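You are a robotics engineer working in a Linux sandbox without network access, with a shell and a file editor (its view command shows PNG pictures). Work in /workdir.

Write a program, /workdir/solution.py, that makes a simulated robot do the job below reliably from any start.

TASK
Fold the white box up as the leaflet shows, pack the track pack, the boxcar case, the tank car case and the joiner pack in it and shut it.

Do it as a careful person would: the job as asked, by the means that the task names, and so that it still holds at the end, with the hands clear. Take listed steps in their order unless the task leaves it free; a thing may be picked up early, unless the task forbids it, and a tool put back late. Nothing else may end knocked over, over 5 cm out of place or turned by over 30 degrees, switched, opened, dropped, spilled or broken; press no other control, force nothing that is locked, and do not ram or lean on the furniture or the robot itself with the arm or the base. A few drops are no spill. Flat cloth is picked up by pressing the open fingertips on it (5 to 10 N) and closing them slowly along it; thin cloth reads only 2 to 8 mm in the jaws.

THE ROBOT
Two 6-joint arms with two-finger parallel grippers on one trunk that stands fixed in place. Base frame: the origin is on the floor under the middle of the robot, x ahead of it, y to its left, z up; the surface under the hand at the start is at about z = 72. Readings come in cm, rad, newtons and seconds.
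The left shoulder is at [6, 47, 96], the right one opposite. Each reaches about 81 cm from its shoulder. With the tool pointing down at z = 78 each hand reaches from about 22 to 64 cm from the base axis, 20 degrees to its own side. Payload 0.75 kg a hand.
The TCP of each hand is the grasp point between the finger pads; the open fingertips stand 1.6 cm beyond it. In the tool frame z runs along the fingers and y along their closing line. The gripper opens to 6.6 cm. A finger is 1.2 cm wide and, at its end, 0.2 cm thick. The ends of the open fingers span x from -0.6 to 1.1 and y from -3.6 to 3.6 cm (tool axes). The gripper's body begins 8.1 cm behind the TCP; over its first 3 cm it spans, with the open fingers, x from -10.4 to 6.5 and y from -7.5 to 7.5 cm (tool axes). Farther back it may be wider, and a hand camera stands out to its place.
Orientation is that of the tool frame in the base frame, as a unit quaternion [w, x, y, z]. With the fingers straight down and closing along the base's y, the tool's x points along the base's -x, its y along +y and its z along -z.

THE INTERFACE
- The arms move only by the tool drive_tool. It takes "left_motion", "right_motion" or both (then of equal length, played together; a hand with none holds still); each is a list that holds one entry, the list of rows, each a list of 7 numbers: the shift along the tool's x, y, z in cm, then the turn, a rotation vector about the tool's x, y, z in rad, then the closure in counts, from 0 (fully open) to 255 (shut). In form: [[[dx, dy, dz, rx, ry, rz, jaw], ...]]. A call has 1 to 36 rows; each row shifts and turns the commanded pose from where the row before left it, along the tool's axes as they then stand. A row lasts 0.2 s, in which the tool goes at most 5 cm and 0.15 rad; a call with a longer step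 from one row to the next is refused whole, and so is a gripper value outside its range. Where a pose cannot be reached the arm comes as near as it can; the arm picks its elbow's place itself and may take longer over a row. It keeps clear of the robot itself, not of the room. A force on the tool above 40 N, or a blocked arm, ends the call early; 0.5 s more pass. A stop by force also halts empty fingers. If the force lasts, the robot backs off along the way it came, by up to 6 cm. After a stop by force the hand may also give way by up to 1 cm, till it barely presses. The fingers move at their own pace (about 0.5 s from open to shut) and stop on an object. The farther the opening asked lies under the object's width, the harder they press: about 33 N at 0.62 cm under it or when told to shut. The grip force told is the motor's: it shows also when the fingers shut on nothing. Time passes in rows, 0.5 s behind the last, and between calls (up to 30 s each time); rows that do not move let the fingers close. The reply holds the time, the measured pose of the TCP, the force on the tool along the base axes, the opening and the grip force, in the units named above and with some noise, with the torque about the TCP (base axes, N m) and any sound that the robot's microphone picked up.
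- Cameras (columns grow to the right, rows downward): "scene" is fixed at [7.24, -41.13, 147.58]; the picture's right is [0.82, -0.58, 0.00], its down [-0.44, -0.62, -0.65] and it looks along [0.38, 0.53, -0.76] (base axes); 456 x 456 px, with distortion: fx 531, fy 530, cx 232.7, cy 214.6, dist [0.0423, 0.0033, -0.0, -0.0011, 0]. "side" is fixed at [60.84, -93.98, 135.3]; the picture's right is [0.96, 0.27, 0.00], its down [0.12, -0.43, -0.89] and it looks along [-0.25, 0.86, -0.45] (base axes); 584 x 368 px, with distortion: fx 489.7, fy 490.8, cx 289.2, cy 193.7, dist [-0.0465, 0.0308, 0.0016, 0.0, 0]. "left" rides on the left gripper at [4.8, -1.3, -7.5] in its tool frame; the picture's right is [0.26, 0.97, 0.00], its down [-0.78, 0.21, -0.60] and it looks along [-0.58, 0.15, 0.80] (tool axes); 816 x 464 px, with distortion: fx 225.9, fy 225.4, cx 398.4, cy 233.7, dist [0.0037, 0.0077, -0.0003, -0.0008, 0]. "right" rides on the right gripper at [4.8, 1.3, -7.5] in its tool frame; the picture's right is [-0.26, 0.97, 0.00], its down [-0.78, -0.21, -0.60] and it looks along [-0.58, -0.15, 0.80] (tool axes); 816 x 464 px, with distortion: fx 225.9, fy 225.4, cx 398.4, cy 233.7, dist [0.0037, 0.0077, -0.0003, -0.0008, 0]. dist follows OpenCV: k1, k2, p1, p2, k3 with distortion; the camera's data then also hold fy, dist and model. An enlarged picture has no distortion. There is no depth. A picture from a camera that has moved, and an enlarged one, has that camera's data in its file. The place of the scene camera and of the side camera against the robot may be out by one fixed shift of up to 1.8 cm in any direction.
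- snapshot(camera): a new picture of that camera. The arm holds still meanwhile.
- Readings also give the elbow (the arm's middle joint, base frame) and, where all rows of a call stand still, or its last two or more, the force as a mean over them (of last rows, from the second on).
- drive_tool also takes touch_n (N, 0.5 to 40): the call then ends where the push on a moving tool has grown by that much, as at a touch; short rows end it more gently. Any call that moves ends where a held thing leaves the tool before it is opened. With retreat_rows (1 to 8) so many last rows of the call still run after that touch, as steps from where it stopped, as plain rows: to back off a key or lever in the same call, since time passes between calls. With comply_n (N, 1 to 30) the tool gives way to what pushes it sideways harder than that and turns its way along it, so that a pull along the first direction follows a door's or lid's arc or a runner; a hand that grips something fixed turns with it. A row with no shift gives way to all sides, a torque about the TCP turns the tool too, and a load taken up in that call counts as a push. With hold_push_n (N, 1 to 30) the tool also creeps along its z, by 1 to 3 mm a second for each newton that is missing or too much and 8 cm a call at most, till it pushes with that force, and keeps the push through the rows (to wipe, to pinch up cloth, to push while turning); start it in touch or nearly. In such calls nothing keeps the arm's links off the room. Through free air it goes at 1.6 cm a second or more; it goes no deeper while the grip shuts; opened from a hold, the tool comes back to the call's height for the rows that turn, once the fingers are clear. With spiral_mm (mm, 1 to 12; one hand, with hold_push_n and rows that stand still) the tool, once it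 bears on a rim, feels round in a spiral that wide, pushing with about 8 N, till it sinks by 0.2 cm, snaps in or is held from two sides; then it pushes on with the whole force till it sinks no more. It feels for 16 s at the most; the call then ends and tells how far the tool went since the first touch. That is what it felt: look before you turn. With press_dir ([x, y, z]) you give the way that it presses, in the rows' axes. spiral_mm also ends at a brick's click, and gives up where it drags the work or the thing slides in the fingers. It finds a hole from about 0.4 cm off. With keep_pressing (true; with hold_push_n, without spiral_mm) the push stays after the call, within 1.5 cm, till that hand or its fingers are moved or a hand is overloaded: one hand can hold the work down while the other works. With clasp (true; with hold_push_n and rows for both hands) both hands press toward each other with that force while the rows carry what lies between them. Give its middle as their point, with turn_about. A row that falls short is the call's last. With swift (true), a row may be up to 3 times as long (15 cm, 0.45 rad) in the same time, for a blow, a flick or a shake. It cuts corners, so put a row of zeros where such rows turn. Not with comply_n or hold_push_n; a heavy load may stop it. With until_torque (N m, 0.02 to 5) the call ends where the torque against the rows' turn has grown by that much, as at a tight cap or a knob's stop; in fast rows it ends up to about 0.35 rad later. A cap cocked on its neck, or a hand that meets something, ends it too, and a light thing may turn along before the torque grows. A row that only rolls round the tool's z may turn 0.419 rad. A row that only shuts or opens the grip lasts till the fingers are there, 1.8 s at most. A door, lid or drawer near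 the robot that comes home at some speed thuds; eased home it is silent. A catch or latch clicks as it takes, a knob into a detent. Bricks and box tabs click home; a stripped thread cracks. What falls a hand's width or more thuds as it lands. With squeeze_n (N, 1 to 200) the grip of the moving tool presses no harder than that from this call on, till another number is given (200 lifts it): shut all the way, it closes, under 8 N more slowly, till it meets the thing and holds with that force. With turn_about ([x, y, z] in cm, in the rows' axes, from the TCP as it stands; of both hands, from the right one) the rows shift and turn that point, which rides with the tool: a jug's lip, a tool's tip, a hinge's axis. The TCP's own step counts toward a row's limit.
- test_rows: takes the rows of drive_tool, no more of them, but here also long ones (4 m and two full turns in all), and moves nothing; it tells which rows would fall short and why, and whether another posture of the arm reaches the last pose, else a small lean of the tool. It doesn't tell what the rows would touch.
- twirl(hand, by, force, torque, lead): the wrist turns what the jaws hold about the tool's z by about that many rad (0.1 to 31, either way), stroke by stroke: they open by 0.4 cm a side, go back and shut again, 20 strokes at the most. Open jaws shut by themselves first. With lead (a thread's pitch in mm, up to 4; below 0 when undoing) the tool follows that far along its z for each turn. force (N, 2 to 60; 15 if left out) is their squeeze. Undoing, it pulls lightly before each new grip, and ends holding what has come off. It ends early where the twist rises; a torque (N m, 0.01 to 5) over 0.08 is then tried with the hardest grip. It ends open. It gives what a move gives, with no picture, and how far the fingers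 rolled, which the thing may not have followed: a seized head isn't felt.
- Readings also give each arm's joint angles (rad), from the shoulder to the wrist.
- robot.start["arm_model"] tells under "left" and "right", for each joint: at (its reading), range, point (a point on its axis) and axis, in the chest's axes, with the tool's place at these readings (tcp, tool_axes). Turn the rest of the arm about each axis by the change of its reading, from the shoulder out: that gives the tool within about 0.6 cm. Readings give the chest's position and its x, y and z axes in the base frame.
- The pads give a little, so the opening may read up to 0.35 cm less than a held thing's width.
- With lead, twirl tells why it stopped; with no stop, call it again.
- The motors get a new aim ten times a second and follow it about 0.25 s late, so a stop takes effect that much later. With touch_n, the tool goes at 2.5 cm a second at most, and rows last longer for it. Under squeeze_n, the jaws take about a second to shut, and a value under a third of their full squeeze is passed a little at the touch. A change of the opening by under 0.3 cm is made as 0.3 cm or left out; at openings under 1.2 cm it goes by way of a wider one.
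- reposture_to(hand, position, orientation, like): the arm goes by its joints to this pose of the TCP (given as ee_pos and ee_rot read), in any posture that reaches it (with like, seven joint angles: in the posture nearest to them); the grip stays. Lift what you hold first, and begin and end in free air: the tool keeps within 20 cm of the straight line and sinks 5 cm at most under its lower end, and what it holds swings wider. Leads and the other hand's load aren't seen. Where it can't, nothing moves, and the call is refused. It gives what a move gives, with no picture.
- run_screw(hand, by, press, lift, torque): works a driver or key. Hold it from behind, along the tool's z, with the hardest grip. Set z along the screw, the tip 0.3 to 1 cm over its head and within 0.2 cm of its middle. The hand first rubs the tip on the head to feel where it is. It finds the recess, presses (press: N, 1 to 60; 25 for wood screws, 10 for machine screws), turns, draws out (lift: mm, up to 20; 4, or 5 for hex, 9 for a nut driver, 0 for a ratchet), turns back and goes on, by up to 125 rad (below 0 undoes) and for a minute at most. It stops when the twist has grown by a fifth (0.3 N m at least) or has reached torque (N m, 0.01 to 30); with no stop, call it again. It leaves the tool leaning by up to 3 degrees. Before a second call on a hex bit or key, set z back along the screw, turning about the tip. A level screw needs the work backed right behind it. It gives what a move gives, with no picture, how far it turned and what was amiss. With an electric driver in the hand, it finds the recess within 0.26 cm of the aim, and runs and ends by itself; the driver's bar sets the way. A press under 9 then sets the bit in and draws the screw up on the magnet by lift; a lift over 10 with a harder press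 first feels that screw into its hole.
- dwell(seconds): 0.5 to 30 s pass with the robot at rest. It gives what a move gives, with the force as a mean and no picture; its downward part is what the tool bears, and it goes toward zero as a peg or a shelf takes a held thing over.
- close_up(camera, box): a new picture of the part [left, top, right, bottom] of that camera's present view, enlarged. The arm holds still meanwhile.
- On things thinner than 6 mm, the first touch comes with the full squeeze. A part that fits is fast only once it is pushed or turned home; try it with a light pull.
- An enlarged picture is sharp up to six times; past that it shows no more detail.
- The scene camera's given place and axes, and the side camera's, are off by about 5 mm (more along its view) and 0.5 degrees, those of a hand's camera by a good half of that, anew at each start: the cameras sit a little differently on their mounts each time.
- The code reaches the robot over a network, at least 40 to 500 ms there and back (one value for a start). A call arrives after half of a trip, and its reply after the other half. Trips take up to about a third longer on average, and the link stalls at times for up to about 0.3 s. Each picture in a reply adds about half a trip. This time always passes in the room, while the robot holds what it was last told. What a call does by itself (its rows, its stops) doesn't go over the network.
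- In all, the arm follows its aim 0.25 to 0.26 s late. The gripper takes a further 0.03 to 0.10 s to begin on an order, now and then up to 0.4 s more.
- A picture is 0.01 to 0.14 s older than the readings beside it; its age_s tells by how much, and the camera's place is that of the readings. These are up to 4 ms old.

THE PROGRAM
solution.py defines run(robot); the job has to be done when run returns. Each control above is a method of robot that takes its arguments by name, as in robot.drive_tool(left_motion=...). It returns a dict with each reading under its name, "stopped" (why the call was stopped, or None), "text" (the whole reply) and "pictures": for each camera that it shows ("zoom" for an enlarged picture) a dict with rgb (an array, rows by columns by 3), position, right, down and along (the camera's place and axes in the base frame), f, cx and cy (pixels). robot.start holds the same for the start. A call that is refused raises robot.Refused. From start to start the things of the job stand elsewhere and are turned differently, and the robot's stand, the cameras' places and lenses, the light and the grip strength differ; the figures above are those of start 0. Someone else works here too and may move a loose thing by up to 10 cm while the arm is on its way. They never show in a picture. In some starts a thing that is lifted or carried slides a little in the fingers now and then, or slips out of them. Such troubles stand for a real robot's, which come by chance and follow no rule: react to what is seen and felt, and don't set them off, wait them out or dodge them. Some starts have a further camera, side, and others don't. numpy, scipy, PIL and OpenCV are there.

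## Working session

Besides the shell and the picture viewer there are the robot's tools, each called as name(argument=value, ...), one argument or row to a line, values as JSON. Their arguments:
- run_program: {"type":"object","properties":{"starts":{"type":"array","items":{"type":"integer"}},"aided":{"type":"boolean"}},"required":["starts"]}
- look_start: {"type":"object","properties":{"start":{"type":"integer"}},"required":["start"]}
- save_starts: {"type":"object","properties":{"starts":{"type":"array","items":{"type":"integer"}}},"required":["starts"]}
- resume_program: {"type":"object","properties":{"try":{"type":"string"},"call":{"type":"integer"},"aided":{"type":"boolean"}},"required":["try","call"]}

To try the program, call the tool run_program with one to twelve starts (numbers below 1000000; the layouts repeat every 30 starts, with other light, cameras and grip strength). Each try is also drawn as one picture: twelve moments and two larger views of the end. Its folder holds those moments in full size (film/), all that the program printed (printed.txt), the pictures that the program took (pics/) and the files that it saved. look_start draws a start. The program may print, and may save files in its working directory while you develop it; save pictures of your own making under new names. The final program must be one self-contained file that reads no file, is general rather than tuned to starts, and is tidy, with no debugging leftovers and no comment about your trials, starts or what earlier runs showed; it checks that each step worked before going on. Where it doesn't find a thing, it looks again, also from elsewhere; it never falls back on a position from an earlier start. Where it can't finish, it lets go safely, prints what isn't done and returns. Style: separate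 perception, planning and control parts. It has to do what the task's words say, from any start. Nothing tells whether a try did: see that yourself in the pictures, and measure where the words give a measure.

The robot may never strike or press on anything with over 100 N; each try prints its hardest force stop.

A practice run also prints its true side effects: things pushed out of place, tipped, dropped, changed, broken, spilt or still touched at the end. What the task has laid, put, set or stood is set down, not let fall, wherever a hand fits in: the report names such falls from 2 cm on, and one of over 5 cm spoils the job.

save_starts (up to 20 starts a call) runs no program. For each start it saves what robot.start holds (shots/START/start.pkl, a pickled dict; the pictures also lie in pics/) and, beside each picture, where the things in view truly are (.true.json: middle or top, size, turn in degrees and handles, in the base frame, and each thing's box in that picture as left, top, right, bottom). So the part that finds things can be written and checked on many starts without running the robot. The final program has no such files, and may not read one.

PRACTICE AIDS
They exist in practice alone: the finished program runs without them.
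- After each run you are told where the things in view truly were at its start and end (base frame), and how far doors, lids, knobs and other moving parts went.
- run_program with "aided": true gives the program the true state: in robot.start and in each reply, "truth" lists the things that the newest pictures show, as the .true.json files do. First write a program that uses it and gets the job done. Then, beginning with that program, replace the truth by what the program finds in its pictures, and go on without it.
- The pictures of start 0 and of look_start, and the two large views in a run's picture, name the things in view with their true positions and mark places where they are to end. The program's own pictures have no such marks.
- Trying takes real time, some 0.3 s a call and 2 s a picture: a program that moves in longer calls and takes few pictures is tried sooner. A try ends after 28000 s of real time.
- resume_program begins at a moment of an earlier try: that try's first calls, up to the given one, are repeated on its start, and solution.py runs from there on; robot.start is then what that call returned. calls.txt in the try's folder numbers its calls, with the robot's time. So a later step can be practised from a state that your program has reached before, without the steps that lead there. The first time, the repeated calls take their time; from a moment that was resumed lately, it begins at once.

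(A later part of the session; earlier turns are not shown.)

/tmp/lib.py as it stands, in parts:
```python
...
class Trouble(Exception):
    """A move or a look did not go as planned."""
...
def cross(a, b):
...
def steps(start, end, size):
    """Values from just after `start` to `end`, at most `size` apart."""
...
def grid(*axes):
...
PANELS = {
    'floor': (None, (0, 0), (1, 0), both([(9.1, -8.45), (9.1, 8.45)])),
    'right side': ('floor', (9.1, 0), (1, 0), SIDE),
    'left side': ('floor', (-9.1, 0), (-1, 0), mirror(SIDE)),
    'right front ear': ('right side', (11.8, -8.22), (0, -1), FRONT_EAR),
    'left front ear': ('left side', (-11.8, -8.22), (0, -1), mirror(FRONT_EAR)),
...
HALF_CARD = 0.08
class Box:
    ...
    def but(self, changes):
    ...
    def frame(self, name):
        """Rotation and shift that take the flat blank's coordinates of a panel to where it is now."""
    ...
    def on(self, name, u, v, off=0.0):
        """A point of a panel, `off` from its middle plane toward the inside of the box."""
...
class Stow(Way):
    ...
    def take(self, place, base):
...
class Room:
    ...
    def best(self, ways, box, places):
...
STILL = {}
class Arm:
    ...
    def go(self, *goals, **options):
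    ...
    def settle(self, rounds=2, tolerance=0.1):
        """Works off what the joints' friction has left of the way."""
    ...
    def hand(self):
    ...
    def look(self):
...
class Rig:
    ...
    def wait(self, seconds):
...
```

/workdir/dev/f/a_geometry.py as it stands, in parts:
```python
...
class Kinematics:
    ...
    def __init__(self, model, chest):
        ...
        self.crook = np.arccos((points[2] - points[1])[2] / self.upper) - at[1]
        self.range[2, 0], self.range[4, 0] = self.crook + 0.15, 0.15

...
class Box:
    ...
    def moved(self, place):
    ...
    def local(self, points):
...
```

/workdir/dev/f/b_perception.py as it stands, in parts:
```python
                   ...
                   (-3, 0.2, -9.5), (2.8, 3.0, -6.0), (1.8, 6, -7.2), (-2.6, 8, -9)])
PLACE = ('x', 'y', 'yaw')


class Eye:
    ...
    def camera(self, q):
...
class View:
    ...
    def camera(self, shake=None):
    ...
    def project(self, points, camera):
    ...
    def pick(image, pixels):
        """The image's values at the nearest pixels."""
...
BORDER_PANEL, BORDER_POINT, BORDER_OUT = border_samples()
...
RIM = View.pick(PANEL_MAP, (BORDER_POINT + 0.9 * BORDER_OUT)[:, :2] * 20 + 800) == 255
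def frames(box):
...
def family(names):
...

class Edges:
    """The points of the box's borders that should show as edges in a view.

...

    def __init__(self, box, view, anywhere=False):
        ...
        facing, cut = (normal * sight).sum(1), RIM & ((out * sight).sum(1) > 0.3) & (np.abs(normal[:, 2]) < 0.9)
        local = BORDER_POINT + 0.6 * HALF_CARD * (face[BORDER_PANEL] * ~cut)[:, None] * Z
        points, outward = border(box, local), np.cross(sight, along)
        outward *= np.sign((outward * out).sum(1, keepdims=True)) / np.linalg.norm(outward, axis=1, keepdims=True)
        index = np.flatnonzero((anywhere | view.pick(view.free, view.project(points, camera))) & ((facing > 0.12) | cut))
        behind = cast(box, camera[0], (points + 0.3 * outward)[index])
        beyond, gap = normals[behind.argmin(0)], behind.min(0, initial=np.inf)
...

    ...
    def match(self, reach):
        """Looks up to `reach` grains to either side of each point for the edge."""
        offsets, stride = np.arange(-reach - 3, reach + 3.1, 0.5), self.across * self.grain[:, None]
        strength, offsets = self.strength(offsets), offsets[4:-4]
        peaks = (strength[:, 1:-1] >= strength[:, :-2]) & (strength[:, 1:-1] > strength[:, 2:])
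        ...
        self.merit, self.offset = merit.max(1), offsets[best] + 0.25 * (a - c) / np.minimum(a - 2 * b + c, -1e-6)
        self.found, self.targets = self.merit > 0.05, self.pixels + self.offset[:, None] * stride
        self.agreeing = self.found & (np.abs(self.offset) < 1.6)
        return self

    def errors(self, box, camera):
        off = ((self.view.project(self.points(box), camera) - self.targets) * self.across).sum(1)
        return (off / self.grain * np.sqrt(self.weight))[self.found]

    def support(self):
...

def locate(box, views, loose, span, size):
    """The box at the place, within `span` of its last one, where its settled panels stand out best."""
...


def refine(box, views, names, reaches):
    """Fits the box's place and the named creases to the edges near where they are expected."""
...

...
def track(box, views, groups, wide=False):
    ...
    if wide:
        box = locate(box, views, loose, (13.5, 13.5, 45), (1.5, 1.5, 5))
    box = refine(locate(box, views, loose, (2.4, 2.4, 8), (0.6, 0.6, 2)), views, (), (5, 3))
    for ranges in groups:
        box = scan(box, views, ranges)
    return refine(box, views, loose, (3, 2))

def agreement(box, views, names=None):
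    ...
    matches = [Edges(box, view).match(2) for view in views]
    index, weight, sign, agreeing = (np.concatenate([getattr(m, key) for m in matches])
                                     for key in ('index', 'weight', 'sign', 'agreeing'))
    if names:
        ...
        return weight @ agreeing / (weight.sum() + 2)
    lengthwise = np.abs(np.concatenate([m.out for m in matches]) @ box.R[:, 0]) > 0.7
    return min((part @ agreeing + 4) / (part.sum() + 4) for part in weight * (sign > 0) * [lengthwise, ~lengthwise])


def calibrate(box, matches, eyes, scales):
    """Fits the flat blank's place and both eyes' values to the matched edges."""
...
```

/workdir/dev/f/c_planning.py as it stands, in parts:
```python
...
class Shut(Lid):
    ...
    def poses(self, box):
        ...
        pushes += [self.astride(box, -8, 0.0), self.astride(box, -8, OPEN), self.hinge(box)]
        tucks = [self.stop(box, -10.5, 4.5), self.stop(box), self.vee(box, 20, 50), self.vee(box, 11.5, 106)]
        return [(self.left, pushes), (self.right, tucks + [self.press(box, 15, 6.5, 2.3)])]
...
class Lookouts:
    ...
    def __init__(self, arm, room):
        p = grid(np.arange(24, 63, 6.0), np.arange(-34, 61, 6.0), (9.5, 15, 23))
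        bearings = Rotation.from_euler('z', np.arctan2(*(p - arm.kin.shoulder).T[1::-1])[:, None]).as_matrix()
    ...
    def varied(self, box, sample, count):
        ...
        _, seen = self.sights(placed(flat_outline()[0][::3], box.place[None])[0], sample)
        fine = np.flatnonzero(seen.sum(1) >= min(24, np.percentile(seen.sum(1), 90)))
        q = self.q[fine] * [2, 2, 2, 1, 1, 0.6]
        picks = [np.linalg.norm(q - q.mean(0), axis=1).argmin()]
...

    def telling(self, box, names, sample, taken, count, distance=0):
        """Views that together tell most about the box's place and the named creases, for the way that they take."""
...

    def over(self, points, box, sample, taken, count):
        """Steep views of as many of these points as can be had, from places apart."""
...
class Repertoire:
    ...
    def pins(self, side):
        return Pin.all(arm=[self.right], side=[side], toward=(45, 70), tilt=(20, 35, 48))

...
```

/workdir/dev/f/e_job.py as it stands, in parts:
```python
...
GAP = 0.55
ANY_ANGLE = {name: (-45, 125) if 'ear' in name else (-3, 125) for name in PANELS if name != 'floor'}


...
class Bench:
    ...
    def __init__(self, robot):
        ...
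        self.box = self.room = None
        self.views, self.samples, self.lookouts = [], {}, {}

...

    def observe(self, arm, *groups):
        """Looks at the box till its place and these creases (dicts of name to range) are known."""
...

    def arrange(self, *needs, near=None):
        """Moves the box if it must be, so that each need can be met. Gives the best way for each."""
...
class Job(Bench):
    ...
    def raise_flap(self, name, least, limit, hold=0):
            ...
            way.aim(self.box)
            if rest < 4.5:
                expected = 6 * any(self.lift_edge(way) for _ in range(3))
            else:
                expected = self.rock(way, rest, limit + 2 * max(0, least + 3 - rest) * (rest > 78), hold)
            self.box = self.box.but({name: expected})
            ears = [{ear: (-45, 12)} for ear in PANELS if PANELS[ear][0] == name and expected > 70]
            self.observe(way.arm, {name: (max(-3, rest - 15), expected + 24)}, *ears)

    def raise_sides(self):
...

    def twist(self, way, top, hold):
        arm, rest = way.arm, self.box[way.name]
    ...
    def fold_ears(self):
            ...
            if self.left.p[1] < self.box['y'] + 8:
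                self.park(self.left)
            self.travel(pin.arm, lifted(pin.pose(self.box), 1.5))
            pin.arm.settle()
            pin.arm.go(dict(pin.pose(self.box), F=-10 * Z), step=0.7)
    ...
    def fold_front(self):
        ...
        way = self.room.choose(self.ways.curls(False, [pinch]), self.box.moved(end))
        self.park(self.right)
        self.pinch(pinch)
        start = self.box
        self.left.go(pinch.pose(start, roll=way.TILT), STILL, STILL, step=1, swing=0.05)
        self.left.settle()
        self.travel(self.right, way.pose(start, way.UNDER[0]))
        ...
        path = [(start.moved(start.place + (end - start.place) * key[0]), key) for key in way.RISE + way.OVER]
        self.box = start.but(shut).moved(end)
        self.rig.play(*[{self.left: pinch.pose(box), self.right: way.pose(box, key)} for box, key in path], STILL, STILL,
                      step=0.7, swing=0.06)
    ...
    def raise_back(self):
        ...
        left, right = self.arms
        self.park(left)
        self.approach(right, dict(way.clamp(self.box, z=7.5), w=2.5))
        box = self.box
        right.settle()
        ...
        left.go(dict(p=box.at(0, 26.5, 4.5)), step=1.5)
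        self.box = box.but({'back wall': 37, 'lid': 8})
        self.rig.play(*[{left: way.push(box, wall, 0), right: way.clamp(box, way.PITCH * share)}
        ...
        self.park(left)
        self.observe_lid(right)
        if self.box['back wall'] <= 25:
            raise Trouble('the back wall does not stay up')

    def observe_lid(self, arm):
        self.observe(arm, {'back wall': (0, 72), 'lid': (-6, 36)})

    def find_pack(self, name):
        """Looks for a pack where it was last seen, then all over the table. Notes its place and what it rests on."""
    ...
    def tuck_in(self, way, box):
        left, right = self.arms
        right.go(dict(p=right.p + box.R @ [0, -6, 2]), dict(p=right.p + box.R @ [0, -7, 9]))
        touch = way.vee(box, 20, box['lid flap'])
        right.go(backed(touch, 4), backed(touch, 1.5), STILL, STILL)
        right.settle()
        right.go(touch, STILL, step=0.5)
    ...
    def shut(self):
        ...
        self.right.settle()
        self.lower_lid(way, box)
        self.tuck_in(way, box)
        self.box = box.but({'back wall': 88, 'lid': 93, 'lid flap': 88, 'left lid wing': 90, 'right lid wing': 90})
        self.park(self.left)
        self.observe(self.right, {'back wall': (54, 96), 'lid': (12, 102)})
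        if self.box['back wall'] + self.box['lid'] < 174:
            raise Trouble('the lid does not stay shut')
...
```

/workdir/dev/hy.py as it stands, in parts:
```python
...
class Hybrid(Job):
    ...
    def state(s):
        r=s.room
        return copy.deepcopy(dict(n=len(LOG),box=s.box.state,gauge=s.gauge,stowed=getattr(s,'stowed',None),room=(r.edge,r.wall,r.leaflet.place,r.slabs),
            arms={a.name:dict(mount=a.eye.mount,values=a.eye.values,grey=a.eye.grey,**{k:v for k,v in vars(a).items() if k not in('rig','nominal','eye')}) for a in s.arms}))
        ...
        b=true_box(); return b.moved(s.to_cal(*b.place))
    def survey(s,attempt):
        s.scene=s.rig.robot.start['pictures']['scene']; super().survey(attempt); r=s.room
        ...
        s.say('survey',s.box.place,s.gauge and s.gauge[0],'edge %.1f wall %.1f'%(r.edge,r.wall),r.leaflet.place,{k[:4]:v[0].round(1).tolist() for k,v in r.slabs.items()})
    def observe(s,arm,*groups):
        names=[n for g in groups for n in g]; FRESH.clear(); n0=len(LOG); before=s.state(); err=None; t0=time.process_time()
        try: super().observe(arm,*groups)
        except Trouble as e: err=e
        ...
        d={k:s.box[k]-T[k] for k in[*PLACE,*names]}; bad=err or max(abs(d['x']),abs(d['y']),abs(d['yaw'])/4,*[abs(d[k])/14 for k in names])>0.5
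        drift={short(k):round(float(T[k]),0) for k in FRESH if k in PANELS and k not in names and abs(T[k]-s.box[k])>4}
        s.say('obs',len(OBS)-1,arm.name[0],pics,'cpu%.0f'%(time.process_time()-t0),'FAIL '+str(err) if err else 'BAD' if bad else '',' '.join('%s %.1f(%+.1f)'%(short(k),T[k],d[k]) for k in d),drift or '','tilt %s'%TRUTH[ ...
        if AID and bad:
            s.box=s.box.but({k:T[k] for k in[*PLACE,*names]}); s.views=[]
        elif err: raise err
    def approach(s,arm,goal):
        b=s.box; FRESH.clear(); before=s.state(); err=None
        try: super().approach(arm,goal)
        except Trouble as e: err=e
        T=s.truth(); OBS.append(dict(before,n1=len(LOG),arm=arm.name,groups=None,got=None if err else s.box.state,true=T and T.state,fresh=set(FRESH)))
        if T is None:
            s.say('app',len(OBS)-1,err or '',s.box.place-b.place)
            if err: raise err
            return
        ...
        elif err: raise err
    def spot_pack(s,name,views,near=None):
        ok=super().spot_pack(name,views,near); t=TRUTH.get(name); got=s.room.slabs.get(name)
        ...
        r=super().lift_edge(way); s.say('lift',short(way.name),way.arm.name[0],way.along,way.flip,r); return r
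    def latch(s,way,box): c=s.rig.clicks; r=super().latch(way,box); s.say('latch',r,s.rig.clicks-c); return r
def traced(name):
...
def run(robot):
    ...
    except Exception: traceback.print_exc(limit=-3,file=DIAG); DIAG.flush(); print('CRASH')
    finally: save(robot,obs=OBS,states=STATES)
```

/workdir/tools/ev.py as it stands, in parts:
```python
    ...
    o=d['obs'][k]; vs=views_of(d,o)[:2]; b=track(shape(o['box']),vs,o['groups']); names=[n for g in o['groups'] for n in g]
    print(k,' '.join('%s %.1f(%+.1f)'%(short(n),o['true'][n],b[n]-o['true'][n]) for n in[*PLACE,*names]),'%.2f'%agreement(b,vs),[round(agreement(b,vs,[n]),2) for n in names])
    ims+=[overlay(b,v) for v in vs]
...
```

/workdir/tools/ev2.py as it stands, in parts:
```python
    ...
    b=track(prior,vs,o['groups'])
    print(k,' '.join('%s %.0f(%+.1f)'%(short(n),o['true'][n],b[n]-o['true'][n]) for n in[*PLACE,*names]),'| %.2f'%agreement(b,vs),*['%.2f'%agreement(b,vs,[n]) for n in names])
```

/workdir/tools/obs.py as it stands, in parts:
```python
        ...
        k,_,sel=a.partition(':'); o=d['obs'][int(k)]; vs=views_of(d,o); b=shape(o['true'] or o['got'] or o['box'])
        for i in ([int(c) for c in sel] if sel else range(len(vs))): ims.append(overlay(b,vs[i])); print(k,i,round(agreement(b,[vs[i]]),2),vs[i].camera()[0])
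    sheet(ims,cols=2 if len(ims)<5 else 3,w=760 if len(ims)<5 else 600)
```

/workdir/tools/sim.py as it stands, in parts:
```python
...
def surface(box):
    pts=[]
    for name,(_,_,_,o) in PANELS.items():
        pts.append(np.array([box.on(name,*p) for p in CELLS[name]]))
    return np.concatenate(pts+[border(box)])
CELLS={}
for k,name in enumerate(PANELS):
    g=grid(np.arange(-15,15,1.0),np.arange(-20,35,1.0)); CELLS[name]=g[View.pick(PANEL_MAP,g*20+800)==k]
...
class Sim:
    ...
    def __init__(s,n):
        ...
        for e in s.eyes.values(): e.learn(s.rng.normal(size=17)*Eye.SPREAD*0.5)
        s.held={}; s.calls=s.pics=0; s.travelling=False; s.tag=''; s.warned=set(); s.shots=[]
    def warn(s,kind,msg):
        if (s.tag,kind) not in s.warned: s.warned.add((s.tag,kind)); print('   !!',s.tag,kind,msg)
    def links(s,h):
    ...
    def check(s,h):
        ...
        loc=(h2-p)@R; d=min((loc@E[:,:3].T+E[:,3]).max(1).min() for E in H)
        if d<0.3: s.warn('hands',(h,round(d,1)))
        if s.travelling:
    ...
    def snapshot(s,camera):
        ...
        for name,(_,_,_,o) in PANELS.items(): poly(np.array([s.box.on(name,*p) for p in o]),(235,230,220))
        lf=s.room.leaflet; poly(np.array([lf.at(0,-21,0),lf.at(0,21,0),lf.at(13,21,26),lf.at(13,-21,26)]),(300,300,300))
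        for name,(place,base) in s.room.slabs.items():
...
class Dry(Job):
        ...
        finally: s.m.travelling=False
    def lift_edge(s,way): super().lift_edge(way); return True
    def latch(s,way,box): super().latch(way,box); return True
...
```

```bash
cd /workdir; python3 - <<'EOF'
p='dev/f/a_geometry.py'; s=open(p).read()
s=s.replace("self.range[2, 0], self.range[4, 0] = self.crook + 0.15, 0.15","self.range[2], self.range[4, 0] = (self.crook + 0.15, 2.78), 0.15")
open(p,'w').write(s)

p='dev/f/b_perception.py'; s=open(p).read()
a=s.index('def locate('); b=s.index('def refine(')
s=s[:a]+'''def relocate(box, views, loose):
    """The box at the place, anywhere near its last one, where its settled panels stand out best from the table."""
    places, scores = around(box.place, (13.5, 13.5, 45), (1.5, 1.5, 5)), 0
    for view in views:
        edges = Edges(box, view, anywhere=True)
        use = (edges.sign > 0) & ~family(loose)[edges.index]
        points, out = box.local(edges.points(box))[use][::2], (edges.out @ box.R)[use][::2]
        scores = scores + contrast(view, view.broad / 0.3, points - 1.2 * out, points + 1.2 * out, places)
    return box.moved(places[scores.argmax()])


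def locate(box, views, loose):
    """The box at the place, close to its last one, that fits the edges of its settled panels best."""
    changes, offsets = around(0, (2.4, 2.4, 7), (0.2, 0.2, 0.7)).astype(np.float32), np.arange(-42, 42.1, 0.5)
    scores = -1.5 * np.linalg.norm(changes * [1, 1, 0.3], axis=1)
    for view in views:
        edges = Edges(box, view)
        use = np.flatnonzero(~family(loose)[edges.index])
        if len(use):
            slopes = [edges.offsets(box.moved(box.place + 0.1 * d), view.camera()) * 10 for d in np.eye(3)]
            merit = ndimage.uniform_filter1d(ndimage.maximum_filter1d((edges.strength(offsets) / 0.15).clip(0, 1), 5), 3)
            merit = (merit - merit.mean(1, keepdims=True)) * edges.weight[:, None]
            for k in use:
                scores += merit[k].take((changes @ [2 * slope[k] for slope in slopes] + 80.5).astype(int), mode='clip')
    return box.moved(box.place + changes[scores.argmax()])


'''+s[b:]
s=s.replace('''    def errors(self, box, camera):
        off = ((self.view.project(self.points(box), camera) - self.targets) * self.across).sum(1)
        return (off / self.grain * np.sqrt(self.weight))[self.found]
''','''    def offsets(self, box, camera):
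        """By how many grains the points move across their edges with another box or camera."""
        return ((self.view.project(self.points(box), camera) - self.pixels) * self.across).sum(1) / self.grain

    def errors(self, box, camera):
        return ((self.offsets(box, camera) - self.offset) * np.sqrt(self.weight))[self.found]
''')
s=s.replace('''        offsets, stride = np.arange(-reach - 3, reach + 3.1, 0.5), self.across * self.grain[:, None]
''','''        offsets = np.arange(-reach - 3, reach + 3.1, 0.5)
''').replace('''        self.found, self.targets = self.merit > 0.05, self.pixels + self.offset[:, None] * stride
''','''        self.found = self.merit > 0.05
''')
s=s.replace('''        box = locate(box, views, loose, (13.5, 13.5, 45), (1.5, 1.5, 5))
    box = refine(locate(box, views, loose, (2.4, 2.4, 8), (0.6, 0.6, 2)), views, (), (5, 3))
    for ranges in groups:
        box = scan(box, views, ranges)
''','''        box = relocate(box, views, loose)
    box = locate(box, views, loose)
    for ranges in groups + groups[:-1]:
        box = scan(box, views, ranges)
''')
s=s.replace("part in weight * (sign > 0) * [lengthwise, ~lengthwise])","part in weight * (cut | (sign > 0)) * [lengthwise, ~lengthwise])")
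s=s.replace('''    index, weight, sign, agreeing = (np.concatenate([getattr(m, key) for m in matches])
                                     for key in ('index', 'weight', 'sign', 'agreeing'))''','''    index, weight, sign, cut, agreeing = (np.concatenate([getattr(m, key) for m in matches])
                                          for key in ('index', 'weight', 'sign', 'cut', 'agreeing'))''')
s=s.replace("lengthwise = np.abs(np.concatenate([m.out for m in matches]) @ box.R[:, 0]) > 0.7","lengthwise = np.abs(np.concatenate([m.out for m in matches]) @ box.R[:, :2]).argmax(1) == 0")
open(p,'w').write(s)
EOF
python3 tools/ev2.py 062_start6 | awk '{print}' | grep -n "" | sed -n '5p;17p;28p;34,36p' | cut -d: -f2-;  python3 tools/ev.py 062_start6 9 34 71
```

```text
9 x 31(+0.1) y 27(+0.0) yaw 34(+0.2) rs 90(-0.8) rfe -32(+1.1) rbe -32(-0.2) | 0.92 0.81 0.64 0.71
34 x 33(-0.0) y 13(+0.1) yaw -4(+0.1) fw 90(-2.4) | 0.66 0.72
56 x 48(+0.1) y 18(-0.1) yaw 11(-0.3) lf 0(-0.4) | 0.75 0.97
68 x 36(+0.0) y 14(-0.3) yaw 10(+0.6) bw 36(-1.0) l 7(-19.3) | 0.53 0.75 0.67
70 x 30(-0.1) y 8(-0.1) yaw 1(-0.2) | 0.76
71 x 30(-0.0) y 8(-0.1) yaw 1(-0.2) | 0.57
9 x 30.9(+0.1) y 26.5(+0.0) yaw 33.5(+0.2) rs 90.5(-0.8) rfe -31.9(+1.0) rbe -32.5(-0.2) 0.92 [np.float64(0.81), np.float64(0.64), np.float64(0.71)]
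34 x 33.1(-0.7) y 12.7(-0.4) yaw -4.5(-0.3) fw 89.5(+4.2) 0.54 [np.float64(0.84)]
71 x 29.6(-0.0) y 7.8(-0.0) yaw 0.5(-0.2) 0.42 []
```

View /workdir/pics/t.png

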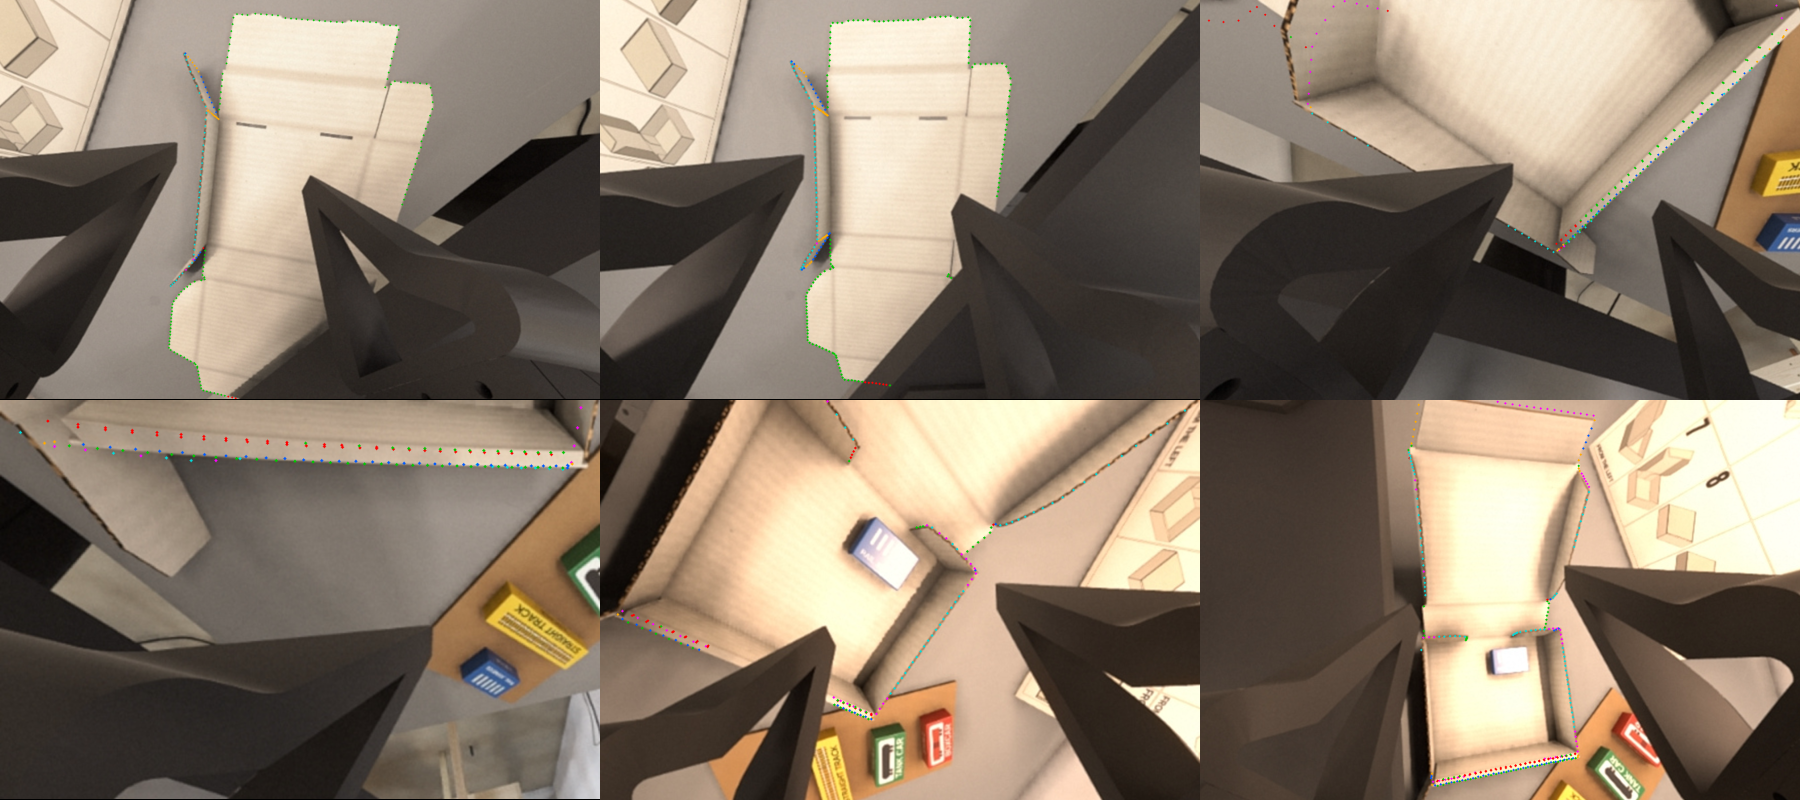

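```bash
cd /workdir; python3 - <<'EOF'
p='dev/f/b_perception.py'; s=open(p).read()
s=s.replace('''        local = BORDER_POINT + 0.6 * HALF_CARD * (face[BORDER_PANEL] * ~cut)[:, None] * Z
''','''        local = BORDER_POINT + HALF_CARD * (np.where(RIM, 0.6 * ~cut, 1) * face[BORDER_PANEL])[:, None] * Z
        local += HALF_CARD * ~RIM[:, None] * BORDER_OUT
''')
s=s.replace('''        index = np.flatnonzero((anywhere | view.pick(view.free, view.project(points, camera))) & ((facing > 0.12) | cut))
''','''        shown = (anywhere | view.pick(view.free, view.project(points, camera))) & ~buried(box)
        index = np.flatnonzero(shown & ((facing > 0.12) | cut))
''')
s=s.replace('''class Edges:''','''def buried(box):
    """Which points of the border lie inside the doubled front wall or under the shut lid."""
    names = [name for name in ('right front ear', 'left front ear') if min(box[name], box['wall top']) > 60]
    if box['back wall'] + box['lid'] > 170:
        names += ['right back ear', 'left back ear', 'right lid wing', 'left lid wing', 'lid flap']
    return family(names)


class Edges:''')
a=s.index('def refine('); b=s.index('def calibrate(')
s=s[:a]+'''def refine(box, views, spreads, reaches):
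    """Fits the box's place and some creases (a dict of name to leeway) to the edges near where they are expected."""
    keys = [*PLACE, *spreads]
    spread = np.r_[0.5, 0.5, 2, list(spreads.values()), np.tile([0.0015] * 3, len(views))]
    x = prior = np.r_[[box[key] for key in keys], np.zeros(3 * len(views))]

    def errors(x):
        shape, shakes = box.but(dict(zip(keys, x))), x[len(keys):].reshape(-1, 3)
        return np.concatenate([m.errors(shape, m.view.camera(np.r_[0, 0, 0, shake])) for m, shake in zip(matches, shakes)])

    for reach in reaches:
        matches = [Edges(box, view).match(reach) for view in views]
        x = descend(errors, x, prior, spread, reach / 4)
        box = box.but(dict(zip(keys, x)))
    return box


def support(box, views, reach):
    return sum(Edges(box, view).match(reach).support() for view in views)


def scan(box, views, ranges):
    """The box with these creases at the angles, within their ranges, that the views bear out best."""
    size, reach = (3.0, 2.5) if len(ranges) == 1 else (5.0, 6)
    tries = grid(*(np.arange(low, high + 1, size) for low, high in ranges.values()))
    scores, shapes = np.array([support(box.but(dict(zip(ranges, angles))), views, reach) for angles in tries]), []
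    for _ in range(3):
        best = tries[scores.argmax()]
        scores[np.abs(tries - best).max(1) < 1.5 * size] = -np.inf
        shapes.append(refine(box.but(dict(zip(ranges, best))), views, dict.fromkeys(ranges, 6), (reach + 1, 3)))
    return max(shapes, key=lambda shape: support(shape, views, 2))


class Evidence:
    """How far some views bear out a box."""

    def __init__(self, box, views):
        matches = [Edges(box, view).match(2) for view in views]
        index, weight, sign, cut, out, self.agreeing = (np.concatenate([getattr(edges, key) for edges in matches])
                                                        for key in ('index', 'weight', 'sign', 'cut', 'out', 'agreeing'))
        self.panel, self.weight = BORDER_PANEL[index], weight * np.where(cut | (sign > 0), 1, 0.3)
        self.direction = np.abs(out @ box.R[:, :2]).argmax(1)

    def tally(self, part):
        return self.weight[part] @ self.agreeing[part], self.weight[part].sum()

    def of(self, name):
        """How much of a panel's border is found, and how much is expected to show."""
        return self.tally(self.panel == list(PANELS).index(name))

    def confirms(self, name):
        found, expected = self.of(name)
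        return found > 0.4 * expected + 1.5

    def denies(self, name):
        found, expected = self.of(name)
        return found < 0.35 * expected - 2

    def share(self):
        """The share of the expected edges that are found: along u or along v, whichever is less."""
        return min((found + 1) / (expected + 4) for found, expected in (self.tally(self.direction == k) for k in (0, 1)))


def track(box, views, groups, wide=False):
    """Finds the box again. Each of the groups is a dict of creases that may have moved, with their ranges.

    Any other panel that is not where it was is looked for as well.
    """
    loose = [name for ranges in groups for name in ranges]
    if wide:
        box = relocate(box, views, loose)
    box = locate(box, views, loose)
    for ranges in groups + groups[:-1]:
        box = scan(box, views, ranges)
    leeway = {**{name: 2 for name in FLAPS if abs(box[name]) > 5}, **dict.fromkeys(loose, 6)}
    box = refine(box, views, leeway, (4, 3))
    evidence = Evidence(box, views)
    for name in filter(evidence.denies, FLAPS):
        shape = scan(box, views, {name: FLAPS[name]})
        if Evidence(shape, views).confirms(name) and support(shape, views, 2) > support(box, views, 2) + 6:
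            box = shape
    return refine(box, views, leeway, (2,))


'''+s[b:]
s=s.replace("PLACE = ('x', 'y', 'yaw')","PLACE = ('x', 'y', 'yaw')\nFLAPS = {name: (-45 if 'ear' in name else -3, 120) for name in PANELS if name not in ('floor', 'wall top', 'inner wall')}")
open(p,'w').write(s)

p='dev/f/c_planning.py'; s=open(p).read()
a=s.index('    def telling('); b=s.index('    def over(')
s=s[:a]+'''    def telling(self, box, names, sample, taken, earlier):
        """Two more overviews that tell most about the box's place and the named creases, for the way that they take."""
        use = np.flatnonzero((RIM | family(['wall top', 'lid'])) & ~buried(box))[::4]
        points, R = border(box)[use], frames(box)[0][BORDER_PANEL[use]]
        outs = np.einsum('nij,nj->ni', R, BORDER_OUT[use])
        nudges = {'x': 0.1, 'y': 0.1, 'yaw': 0.5, **dict.fromkeys(names, 1.5)}
        motions = np.array([border(box.but({key: box[key] + size}))[use] - points for key, size in nudges.items()], np.float32)
        lines, seen = self.sights(points, sample)
        ranges, planes = np.linalg.norm(lines, axis=2), np.cross(lines, np.cross(outs, R[..., 2]).astype(np.float32))
        level = (np.abs(R[:, 2, 2]) > 0.6) & ((lines * R[..., 2]).sum(2) * np.sign(R[:, 2, 2]) < -0.4 * ranges)
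        seen &= (ranges > 17) & (level | RIM[use] & ((lines * outs).sum(2) < -0.45 * ranges))
        gains = seen / np.hypot(ranges / 300, 0.1) / (np.linalg.norm(planes, axis=2) + 0.3 * ranges)
        J = np.einsum('cni,kni->ckn', planes * gains[..., None], motions)
        facts, known, picks = J @ np.swapaxes(J, 1, 2), np.eye(len(nudges)), []
        overview = 6 * (seen * np.minimum(1, 35 / ranges)).mean(1)
        for _ in range(2):
            merit = overview + np.linalg.slogdet(known + facts)[1] * 3 / len(nudges)
            merit -= 0.3 * self.seconds(self.q[picks[-1]] if picks else self.arm.q)
            for p in [*earlier, *self.p[picks]]:
                merit[np.linalg.norm(self.p - p, axis=1) < 10] = -np.inf
            picks.append(self.pick(merit, box, taken))
            known = known + facts[picks[-1]]
        return self.goals(picks)

'''+s[b:]
s=s.replace("np.arange(-34, 61, 6.0), (9.5, 15, 23))","np.arange(-34, 56, 6.0), (9.5, 16, 23, 30))")
s=s.replace("        fine = np.flatnonzero(seen.sum(1) >= min(24, np.percentile(seen.sum(1), 90)))\n","        counts = seen.sum(1) * (self.p[:, 2] < 25)\n        fine = np.flatnonzero(counts >= min(24, np.percentile(counts, 92)))\n")
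s=s.replace("toward=(45, 70), tilt=(20, 35, 48))","toward=(45, 70) if side > 0 else (90, 110), tilt=(20, 35, 48))")
open(p,'w').write(s)

p='dev/f/e_job.py'; s=open(p).read()
s=s.replace("ANY_ANGLE = {name: (-45, 125) if 'ear' in name else (-3, 125) for name in PANELS if name != 'floor'}\n","")
a=s.index('    def observe(self'); b=s.index('    def arrange(')
s=s[:a]+'''    def expect(self, angles, *doubts):
        """Notes the angles that a move should leave, and the creases (dicts of name to range) to be looked at after it."""
        self.box, self.doubts = self.box.but(angles), doubts

    def observe(self, arm):
        """Looks at the box till its place and the creases in doubt are known."""
        names, views, spots = [name for ranges in self.doubts for name in ranges], [], []
        for attempt in range(3):
            goals = self.lookouts[arm].telling(self.box, names, self.samples[arm], self.other(arm).hand(), spots)
            views, spots = views + self.looks(arm, goals), spots + [goal['p'] for goal in goals]
            for wide in False, True:
                box = track(self.box, views, self.doubts, wide)
                evidence = Evidence(box, views)
                if evidence.share() > 0.6 - 0.05 * attempt and all(map(evidence.confirms, names)):
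                    self.box, self.views, self.doubts = box, views, ()
                    return
        raise Trouble('the box does not look as expected')

    def approach(self, arm, goal):
        """Goes to a pose above the work, and makes sure that the box is still where it was seen."""
        self.travel(arm, goal)
        seen = self.box
        if Evidence(seen, [arm.look()]).share() > 0.5:
            return
        self.observe(arm)
        if np.abs((self.box.place - seen.place) * [1, 1, 0.3]).max() > 0.6:
            raise Trouble('the box is no longer where it was')
        self.travel(arm, goal)

'''+s[b:]
s=s.replace("self.views, self.samples, self.lookouts = [], {}, {}","self.views, self.doubts, self.samples, self.lookouts = [], (), {}, {}")
s=s.replace('''            if rest < 4.5:
                expected = 6''','''            self.expect({}, {name: FLAPS[name]})
            if rest < 4.5:
                expected = 6''')
s=s.replace('''            self.box = self.box.but({name: expected})
''','').replace('''            self.observe(way.arm, {name: (max(-3, rest - 15), expected + 24)}, *ears)
''','''            self.expect({name: expected}, {name: (max(-3, rest - 15), expected + 24)}, *ears)
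            self.observe(way.arm)
        raise Trouble(f'the {name} does not stay up')
''')
a=s.index('    def twist(self'); b=s.index('    def latch(')
s=s[:a]+'''    def twist(self, way, pin, top):
        """Swings an ear to `top` and keeps it there a while, with the box pinned to the table."""
        arm, rest = way.arm, self.box[way.name]
        self.approach(arm, dict(way.pose(self.box, rest, 7.5), w=3.0))
        box = self.box
        arm.settle()
        arm.go(way.pose(box, rest), step=1)
        self.travel(pin.arm, lifted(pin.pose(box), 1.5))
        pin.arm.settle()
        pin.arm.go(dict(pin.pose(box), F=-10 * Z), step=0.7)
        self.expect({way.name: 90}, {way.name: FLAPS[way.name]})
        arm.go(dict(w=0), STILL, squeeze_n=200)
        arm.go(*[way.pose(box, angle) for angle in steps(rest, top, 7.5)], STILL, STILL, swing=0.14)
        self.rig.wait(4)
        arm.go(*[way.pose(box, angle) for angle in steps(top, 92, 7.5)], dict(w=2.5), STILL, way.pose(box, 92, 7.5), swing=0.14)
        pin.arm.go(dict(F=0 * Z), backed(pin.pose(box), 6))
        self.park(pin.arm)

    def fold_ears(self):
        for side, end in itertools.product((1, -1), (-1, 1)):
            ways, tries = self.ways.twists(side, end), 0
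            while not 85 < (rest := self.box[ways[0].name]) < 99:
                if (tries := tries + 1) > 3:
                    raise Trouble(f'the {ways[0].name} does not stay in')
                self.park(self.right)
                way, pin = self.arrange(ways, self.ways.pins(side))
                self.twist(way, pin, 80 if rest > 95 else 154 + 4 * tries)
                self.observe(way.arm)

'''+s[b:]
s=s.replace('''        self.box = start.but(shut).moved(end)
''','''        self.box = start.moved(end)
        self.expect(shut, {'front wall': (0, 105)}, {'wall top': (0, 105), 'inner wall': (0, 105)})
''')
s=s.replace('''        self.park(self.right)
        self.observe(self.left, {'front wall': (30, 105)})
''','''        self.park(self.right)
        if clicked:
            self.expect({}, {'front wall': (30, 105)})
        self.observe(self.left)
''')
s=s.replace("self.box = box.but({'back wall': 37, 'lid': 8})","self.expect({'back wall': 37, 'lid': 8}, {'back wall': (0, 70), 'lid': (-5, 35)})")
s=s.replace('''        self.observe_lid(right)
''','''        self.observe(left)
''').replace('''        self.park(left)
        self.observe(left)
''','''        self.park(right)
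        self.observe(left)
''').replace('''    def observe_lid(self, arm):
        self.observe(arm, {'back wall': (0, 72), 'lid': (-6, 36)})

''','')
s=s.replace('''        self.park(self.left)
        self.observe(self.right, {'back wall': (18, 96), 'lid': (-6, 60)}, {'lid flap': (20, 110)})
''','''        self.park(self.left)
''')
s=s.replace('''        self.lower_lid(way, box)
        self.tuck_in(way, box)
        self.box = box.but({'back wall': 88, 'lid': 93, 'lid flap': 88, 'left lid wing': 90, 'right lid wing': 90})
        self.park(self.left)
        self.observe(self.right, {'back wall': (54, 96), 'lid': (12, 102)})
''','''        self.expect({'back wall': 60, 'lid': 40}, {'back wall': (30, 90), 'lid': (5, 100)})
        self.lower_lid(way, box)
        self.tuck_in(way, box)
        self.expect({'back wall': 88, 'lid': 93}, *self.doubts)
        self.park(self.right)
        self.observe(self.left)
''')
s=s.replace('''        right.go(dict(p=right.p + box.R @ [0, -6, 2]), dict(p=right.p + box.R @ [0, -7, 9]))
        touch = way.vee(box, 20, box['lid flap'])
        right.go(backed(touch, 4), backed(touch, 1.5), STILL, STILL)
''','''        touch = way.vee(box, 20, box['lid flap'])
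        right.go(way.stop(box, -12.5, 5.5), way.stop(box, -13.5, 10), backed(touch, 3.5), backed(touch, 1.5), STILL, STILL)
''')
open(p,'w').write(s)
p='dev/f/c_planning.py'; s=open(p).read()
s=s.replace("tucks = [self.stop(box, -10.5, 4.5), self.stop(box), self.vee(box, 20, 50), self.vee(box, 11.5, 106)]","tucks = [self.stop(box), self.stop(box, -13.5, 10), backed(self.vee(box, 20, 50), 3.5), self.vee(box, 11.5, 106)]")
open(p,'w').write(s)

p='dev/hy.py'; s=open(p).read()
s=s.replace("def observe(s,arm,*groups):\n        names","def observe(s,arm):\n        groups=s.doubts; names").replace("super().observe(arm,*groups)","super().observe(arm)")
s=s.replace("s.box=s.box.but({k:T[k] for k in[*PLACE,*names]}); s.views=[]","s.box=s.box.but({k:T[k] for k in[*PLACE,*names]}); s.doubts=()")
s=s.replace("        elif err: raise err\n    def approach","        elif err: raise err\n        if AID: s.box=s.box.but({k:T[k] for k in FRESH if k in PANELS and abs(T[k]-s.box[k])>12})\n    def approach")
s=s.replace("drift={short(k):round(float(T[k]),0) for","drift={short(k):(round(T[k]),round(s.box[k])) for")
a=s.index("    def approach("); b=s.index("    def spot_pack")
s=s[:a]+'''    def approach(s,arm,goal):
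        FRESH.clear(); before=s.state(); k=len(OBS)
        try: super().approach(arm,goal)
        finally:
            n1=[i for i in range(before['n'],len(LOG)) if LOG[i]['name']=='snapshot']; T=s.truth()
            if len(OBS)>k: s.say('app looked again')
            if n1: APP.append(dict(before,n1=n1[0]+1,true=T and T.state))
'''+s[b:]
s=s.replace("OBS=[];","OBS=[]; APP=[];").replace("obs=OBS,","obs=OBS,app=APP,").replace("room=(r.edge","doubts=s.doubts,room=(r.edge")
open(p,'w').write(s)

p='tools/sim.py'; s=open(p).read()
s=s.replace("def observe(s,arm,*groups):\n        s.names=[n for g in groups for n in g]","def observe(s,arm):\n        s.names=[n for g in s.doubts for n in g]").replace("super().observe(arm,*groups)","super().observe(arm)")
s=s.replace("        lf=s.room.leaflet;",'''        for name,(_,_,_,o) in PANELS.items():
            for a,b in zip(o,o[1:]+o[:1]):
                k=np.linalg.norm(BORDER_POINT[:,:2]-(np.array(a)+b)/2,axis=1)+9*(BORDER_PANEL!=list(PANELS).index(name))
                if RIM[k.argmin()] and abs(s.box.frame(name)[0][2,2])<0.95: poly(np.array([s.box.on(name,*a,-0.08),s.box.on(name,*b,-0.08),s.box.on(name,*b,0.08),s.box.on(name,*a,0.08)]),(130,95,60))
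        lf=s.room.leaflet;''')
s=s.replace("    def survey","    def survey").replace("    def lift_edge(s,way): super()","    def map_room(s,views):\n        super().map_room(views); r,t=s.room,s.m.room\n        if abs(r.edge-t.edge)>1 or abs(r.wall-t.wall)>2 or np.abs(r.leaflet.place-t.leaflet.place).max()>3: print('   room',len(views),r.edge,t.edge,r.wall,t.wall,r.leaflet.place,t.leaflet.place)\n    def lift_edge(s,way): super()")
s=s.replace("        if (s.tag,kind) not in s.warned: s.warned.add((s.tag,kind)); print('   !!',s.tag,kind,msg)","        if (s.tag,kind) not in s.warned or (kind in('hands','room','box') and msg[1]<s.worst[s.tag,kind]-0.5): s.warned.add((s.tag,kind)); s.worst[s.tag,kind]=msg[1]; print('   !!',s.tag,kind,*msg)").replace("s.warned=set();","s.warned=set(); s.worst={};").replace("if d<0.3: s.warn('hands'","if d<0.15: s.warn('hands'")
open(p,'w').write(s)
for f in('tools/ev.py','tools/ev2.py'):
    s=open(f).read(); s=s.replace("agreement(b,vs)","Evidence(b,vs).share()").replace("'%.2f'%agreement(b,vs,[n])","'%.0f/%.0f'%Evidence(b,vs).of(n)").replace("round(agreement(b,vs,[n]),2)","'%.0f/%.0f'%Evidence(b,vs).of(n)"); open(f,'w').write(s)
s=open('tools/obs.py').read(); s=s.replace("agreement(b,[vs[i]])","Evidence(b,[vs[i]]).share()"); open('tools/obs.py','w').write(s)
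EOF
(timeout 500 python3 tools/sim.py 28 20 > /tmp/mock/a.txt 2>&1 &); python3 tools/ev2.py 062_start6 | sed -n '1p;5p;11,17p;22p;27p;32,36p'; timeout 400 python3 tools/sim.py 2 2>&1 | cut -c1-200; cut -c1-200 /tmp/mock/a.txt
```

```text
1 x 31(-0.0) y 27(+0.0) yaw 34(-0.5) rs 5(+0.3) | 0.76 49/49
9 x 31(+0.1) y 27(-0.0) yaw 34(+0.2) rs 90(-0.8) rfe -32(+0.7) rbe -32(-0.3) | 0.84 54/58 24/29 16/19
21 x 40(+0.2) y 28(-0.0) yaw 10(-0.3) ls 86(-2.2) lfe -14(+0.5) lbe -14(-0.6) | 0.83 43/44 22/22 16/17
24 x 40(+0.1) y 28(-0.1) yaw 12(-0.8) rfe 92(-0.2) rbe 92(+1.4) | 0.85 22/26 20/22
26 x 37(+0.0) y 26(-0.0) yaw 1(-0.7) | 0.87
28 x 37(+0.0) y 26(+0.0) yaw -0(+0.2) | 0.73
30 x 37(+0.1) y 26(-0.0) yaw 1(-0.3) lbe 92(+0.7) | 0.84 23/25
32 x 32(+0.1) y 20(-0.1) yaw -9(-0.5) | 0.80
34 x 33(+0.0) y 13(+0.0) yaw -4(-0.4) fw 90(-0.3) | 0.84 2/19
44 x 44(+0.1) y 17(-0.1) yaw 29(+0.2) rlw 101(+1.8) | 0.89 42/44
54 x 48(+0.2) y 18(-0.2) yaw 11(-0.4) llw 96(-0.3) | 0.82 45/45
64 x 48(+0.1) y 18(-0.2) yaw 11(+0.0) lf 50(+0.0) | 0.77 28/57
66 x 36(+0.1) y 14(-0.1) yaw 11(+0.3) | 0.91
68 x 36(+0.0) y 14(-0.1) yaw 10(+0.2) bw 36(+0.8) l 7(-1.9) | 0.69 11/11 23/27
70 x 30(-0.2) y 8(-0.0) yaw 1(-0.4) | 0.80
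71 x 30(-0.0) y 8(-0.1) yaw 1(-0.4) | 0.73
LAYOUT 2
Traceback (most recent call last):
  File "/tmp/lib.py", line 1336, in aims
    q = self.solve(self.p + (p - self.p) * t, self.R @ rotation(twist * t))
  File "/tmp/lib.py", line 1307, in solve
    raise Trouble(f'the {self.name} hand cannot reach {np.round(p, 1)}')
Trouble: the right hand cannot reach [ 52.8 -10.2   4.5]
   obs raise_flapleft side left 2 1.2s [39.8 28.7 25. ] {'x': -0.0, 'y': -0.0, 'yaw': -0.0, 'left side': -2.2}
Trying to fold the ears in: the box is no longer where it was
   !! fold_ears hands left -0.8
   !! fold_front hands left 0.1
Trying to pack the box: the right hand cannot reach [ 52.8 -10.2   4.5]
LAYOUT 28
   !! survey0 room left -1.0 [42. 56. 26.]
   !! survey0 room left -2.0 [43. 55. 26.]
   !! survey0 room left -2.6 [45. 54. 26.]
   obs raise_flapleft side left 4 13.3s [45.6 18.9 31.1] {'x': -0.0, 'y': 0.0, 'yaw': 0.0, 'left side': -0.1, 'left front ear': 0.2, 'left back ear': -0.3}
   !! fold_ears hands left -0.5
   !! fold_front hands left 0.1
undone [] robot 2002 calls 526 pics 153 cpu 146
LAYOUT 20
```

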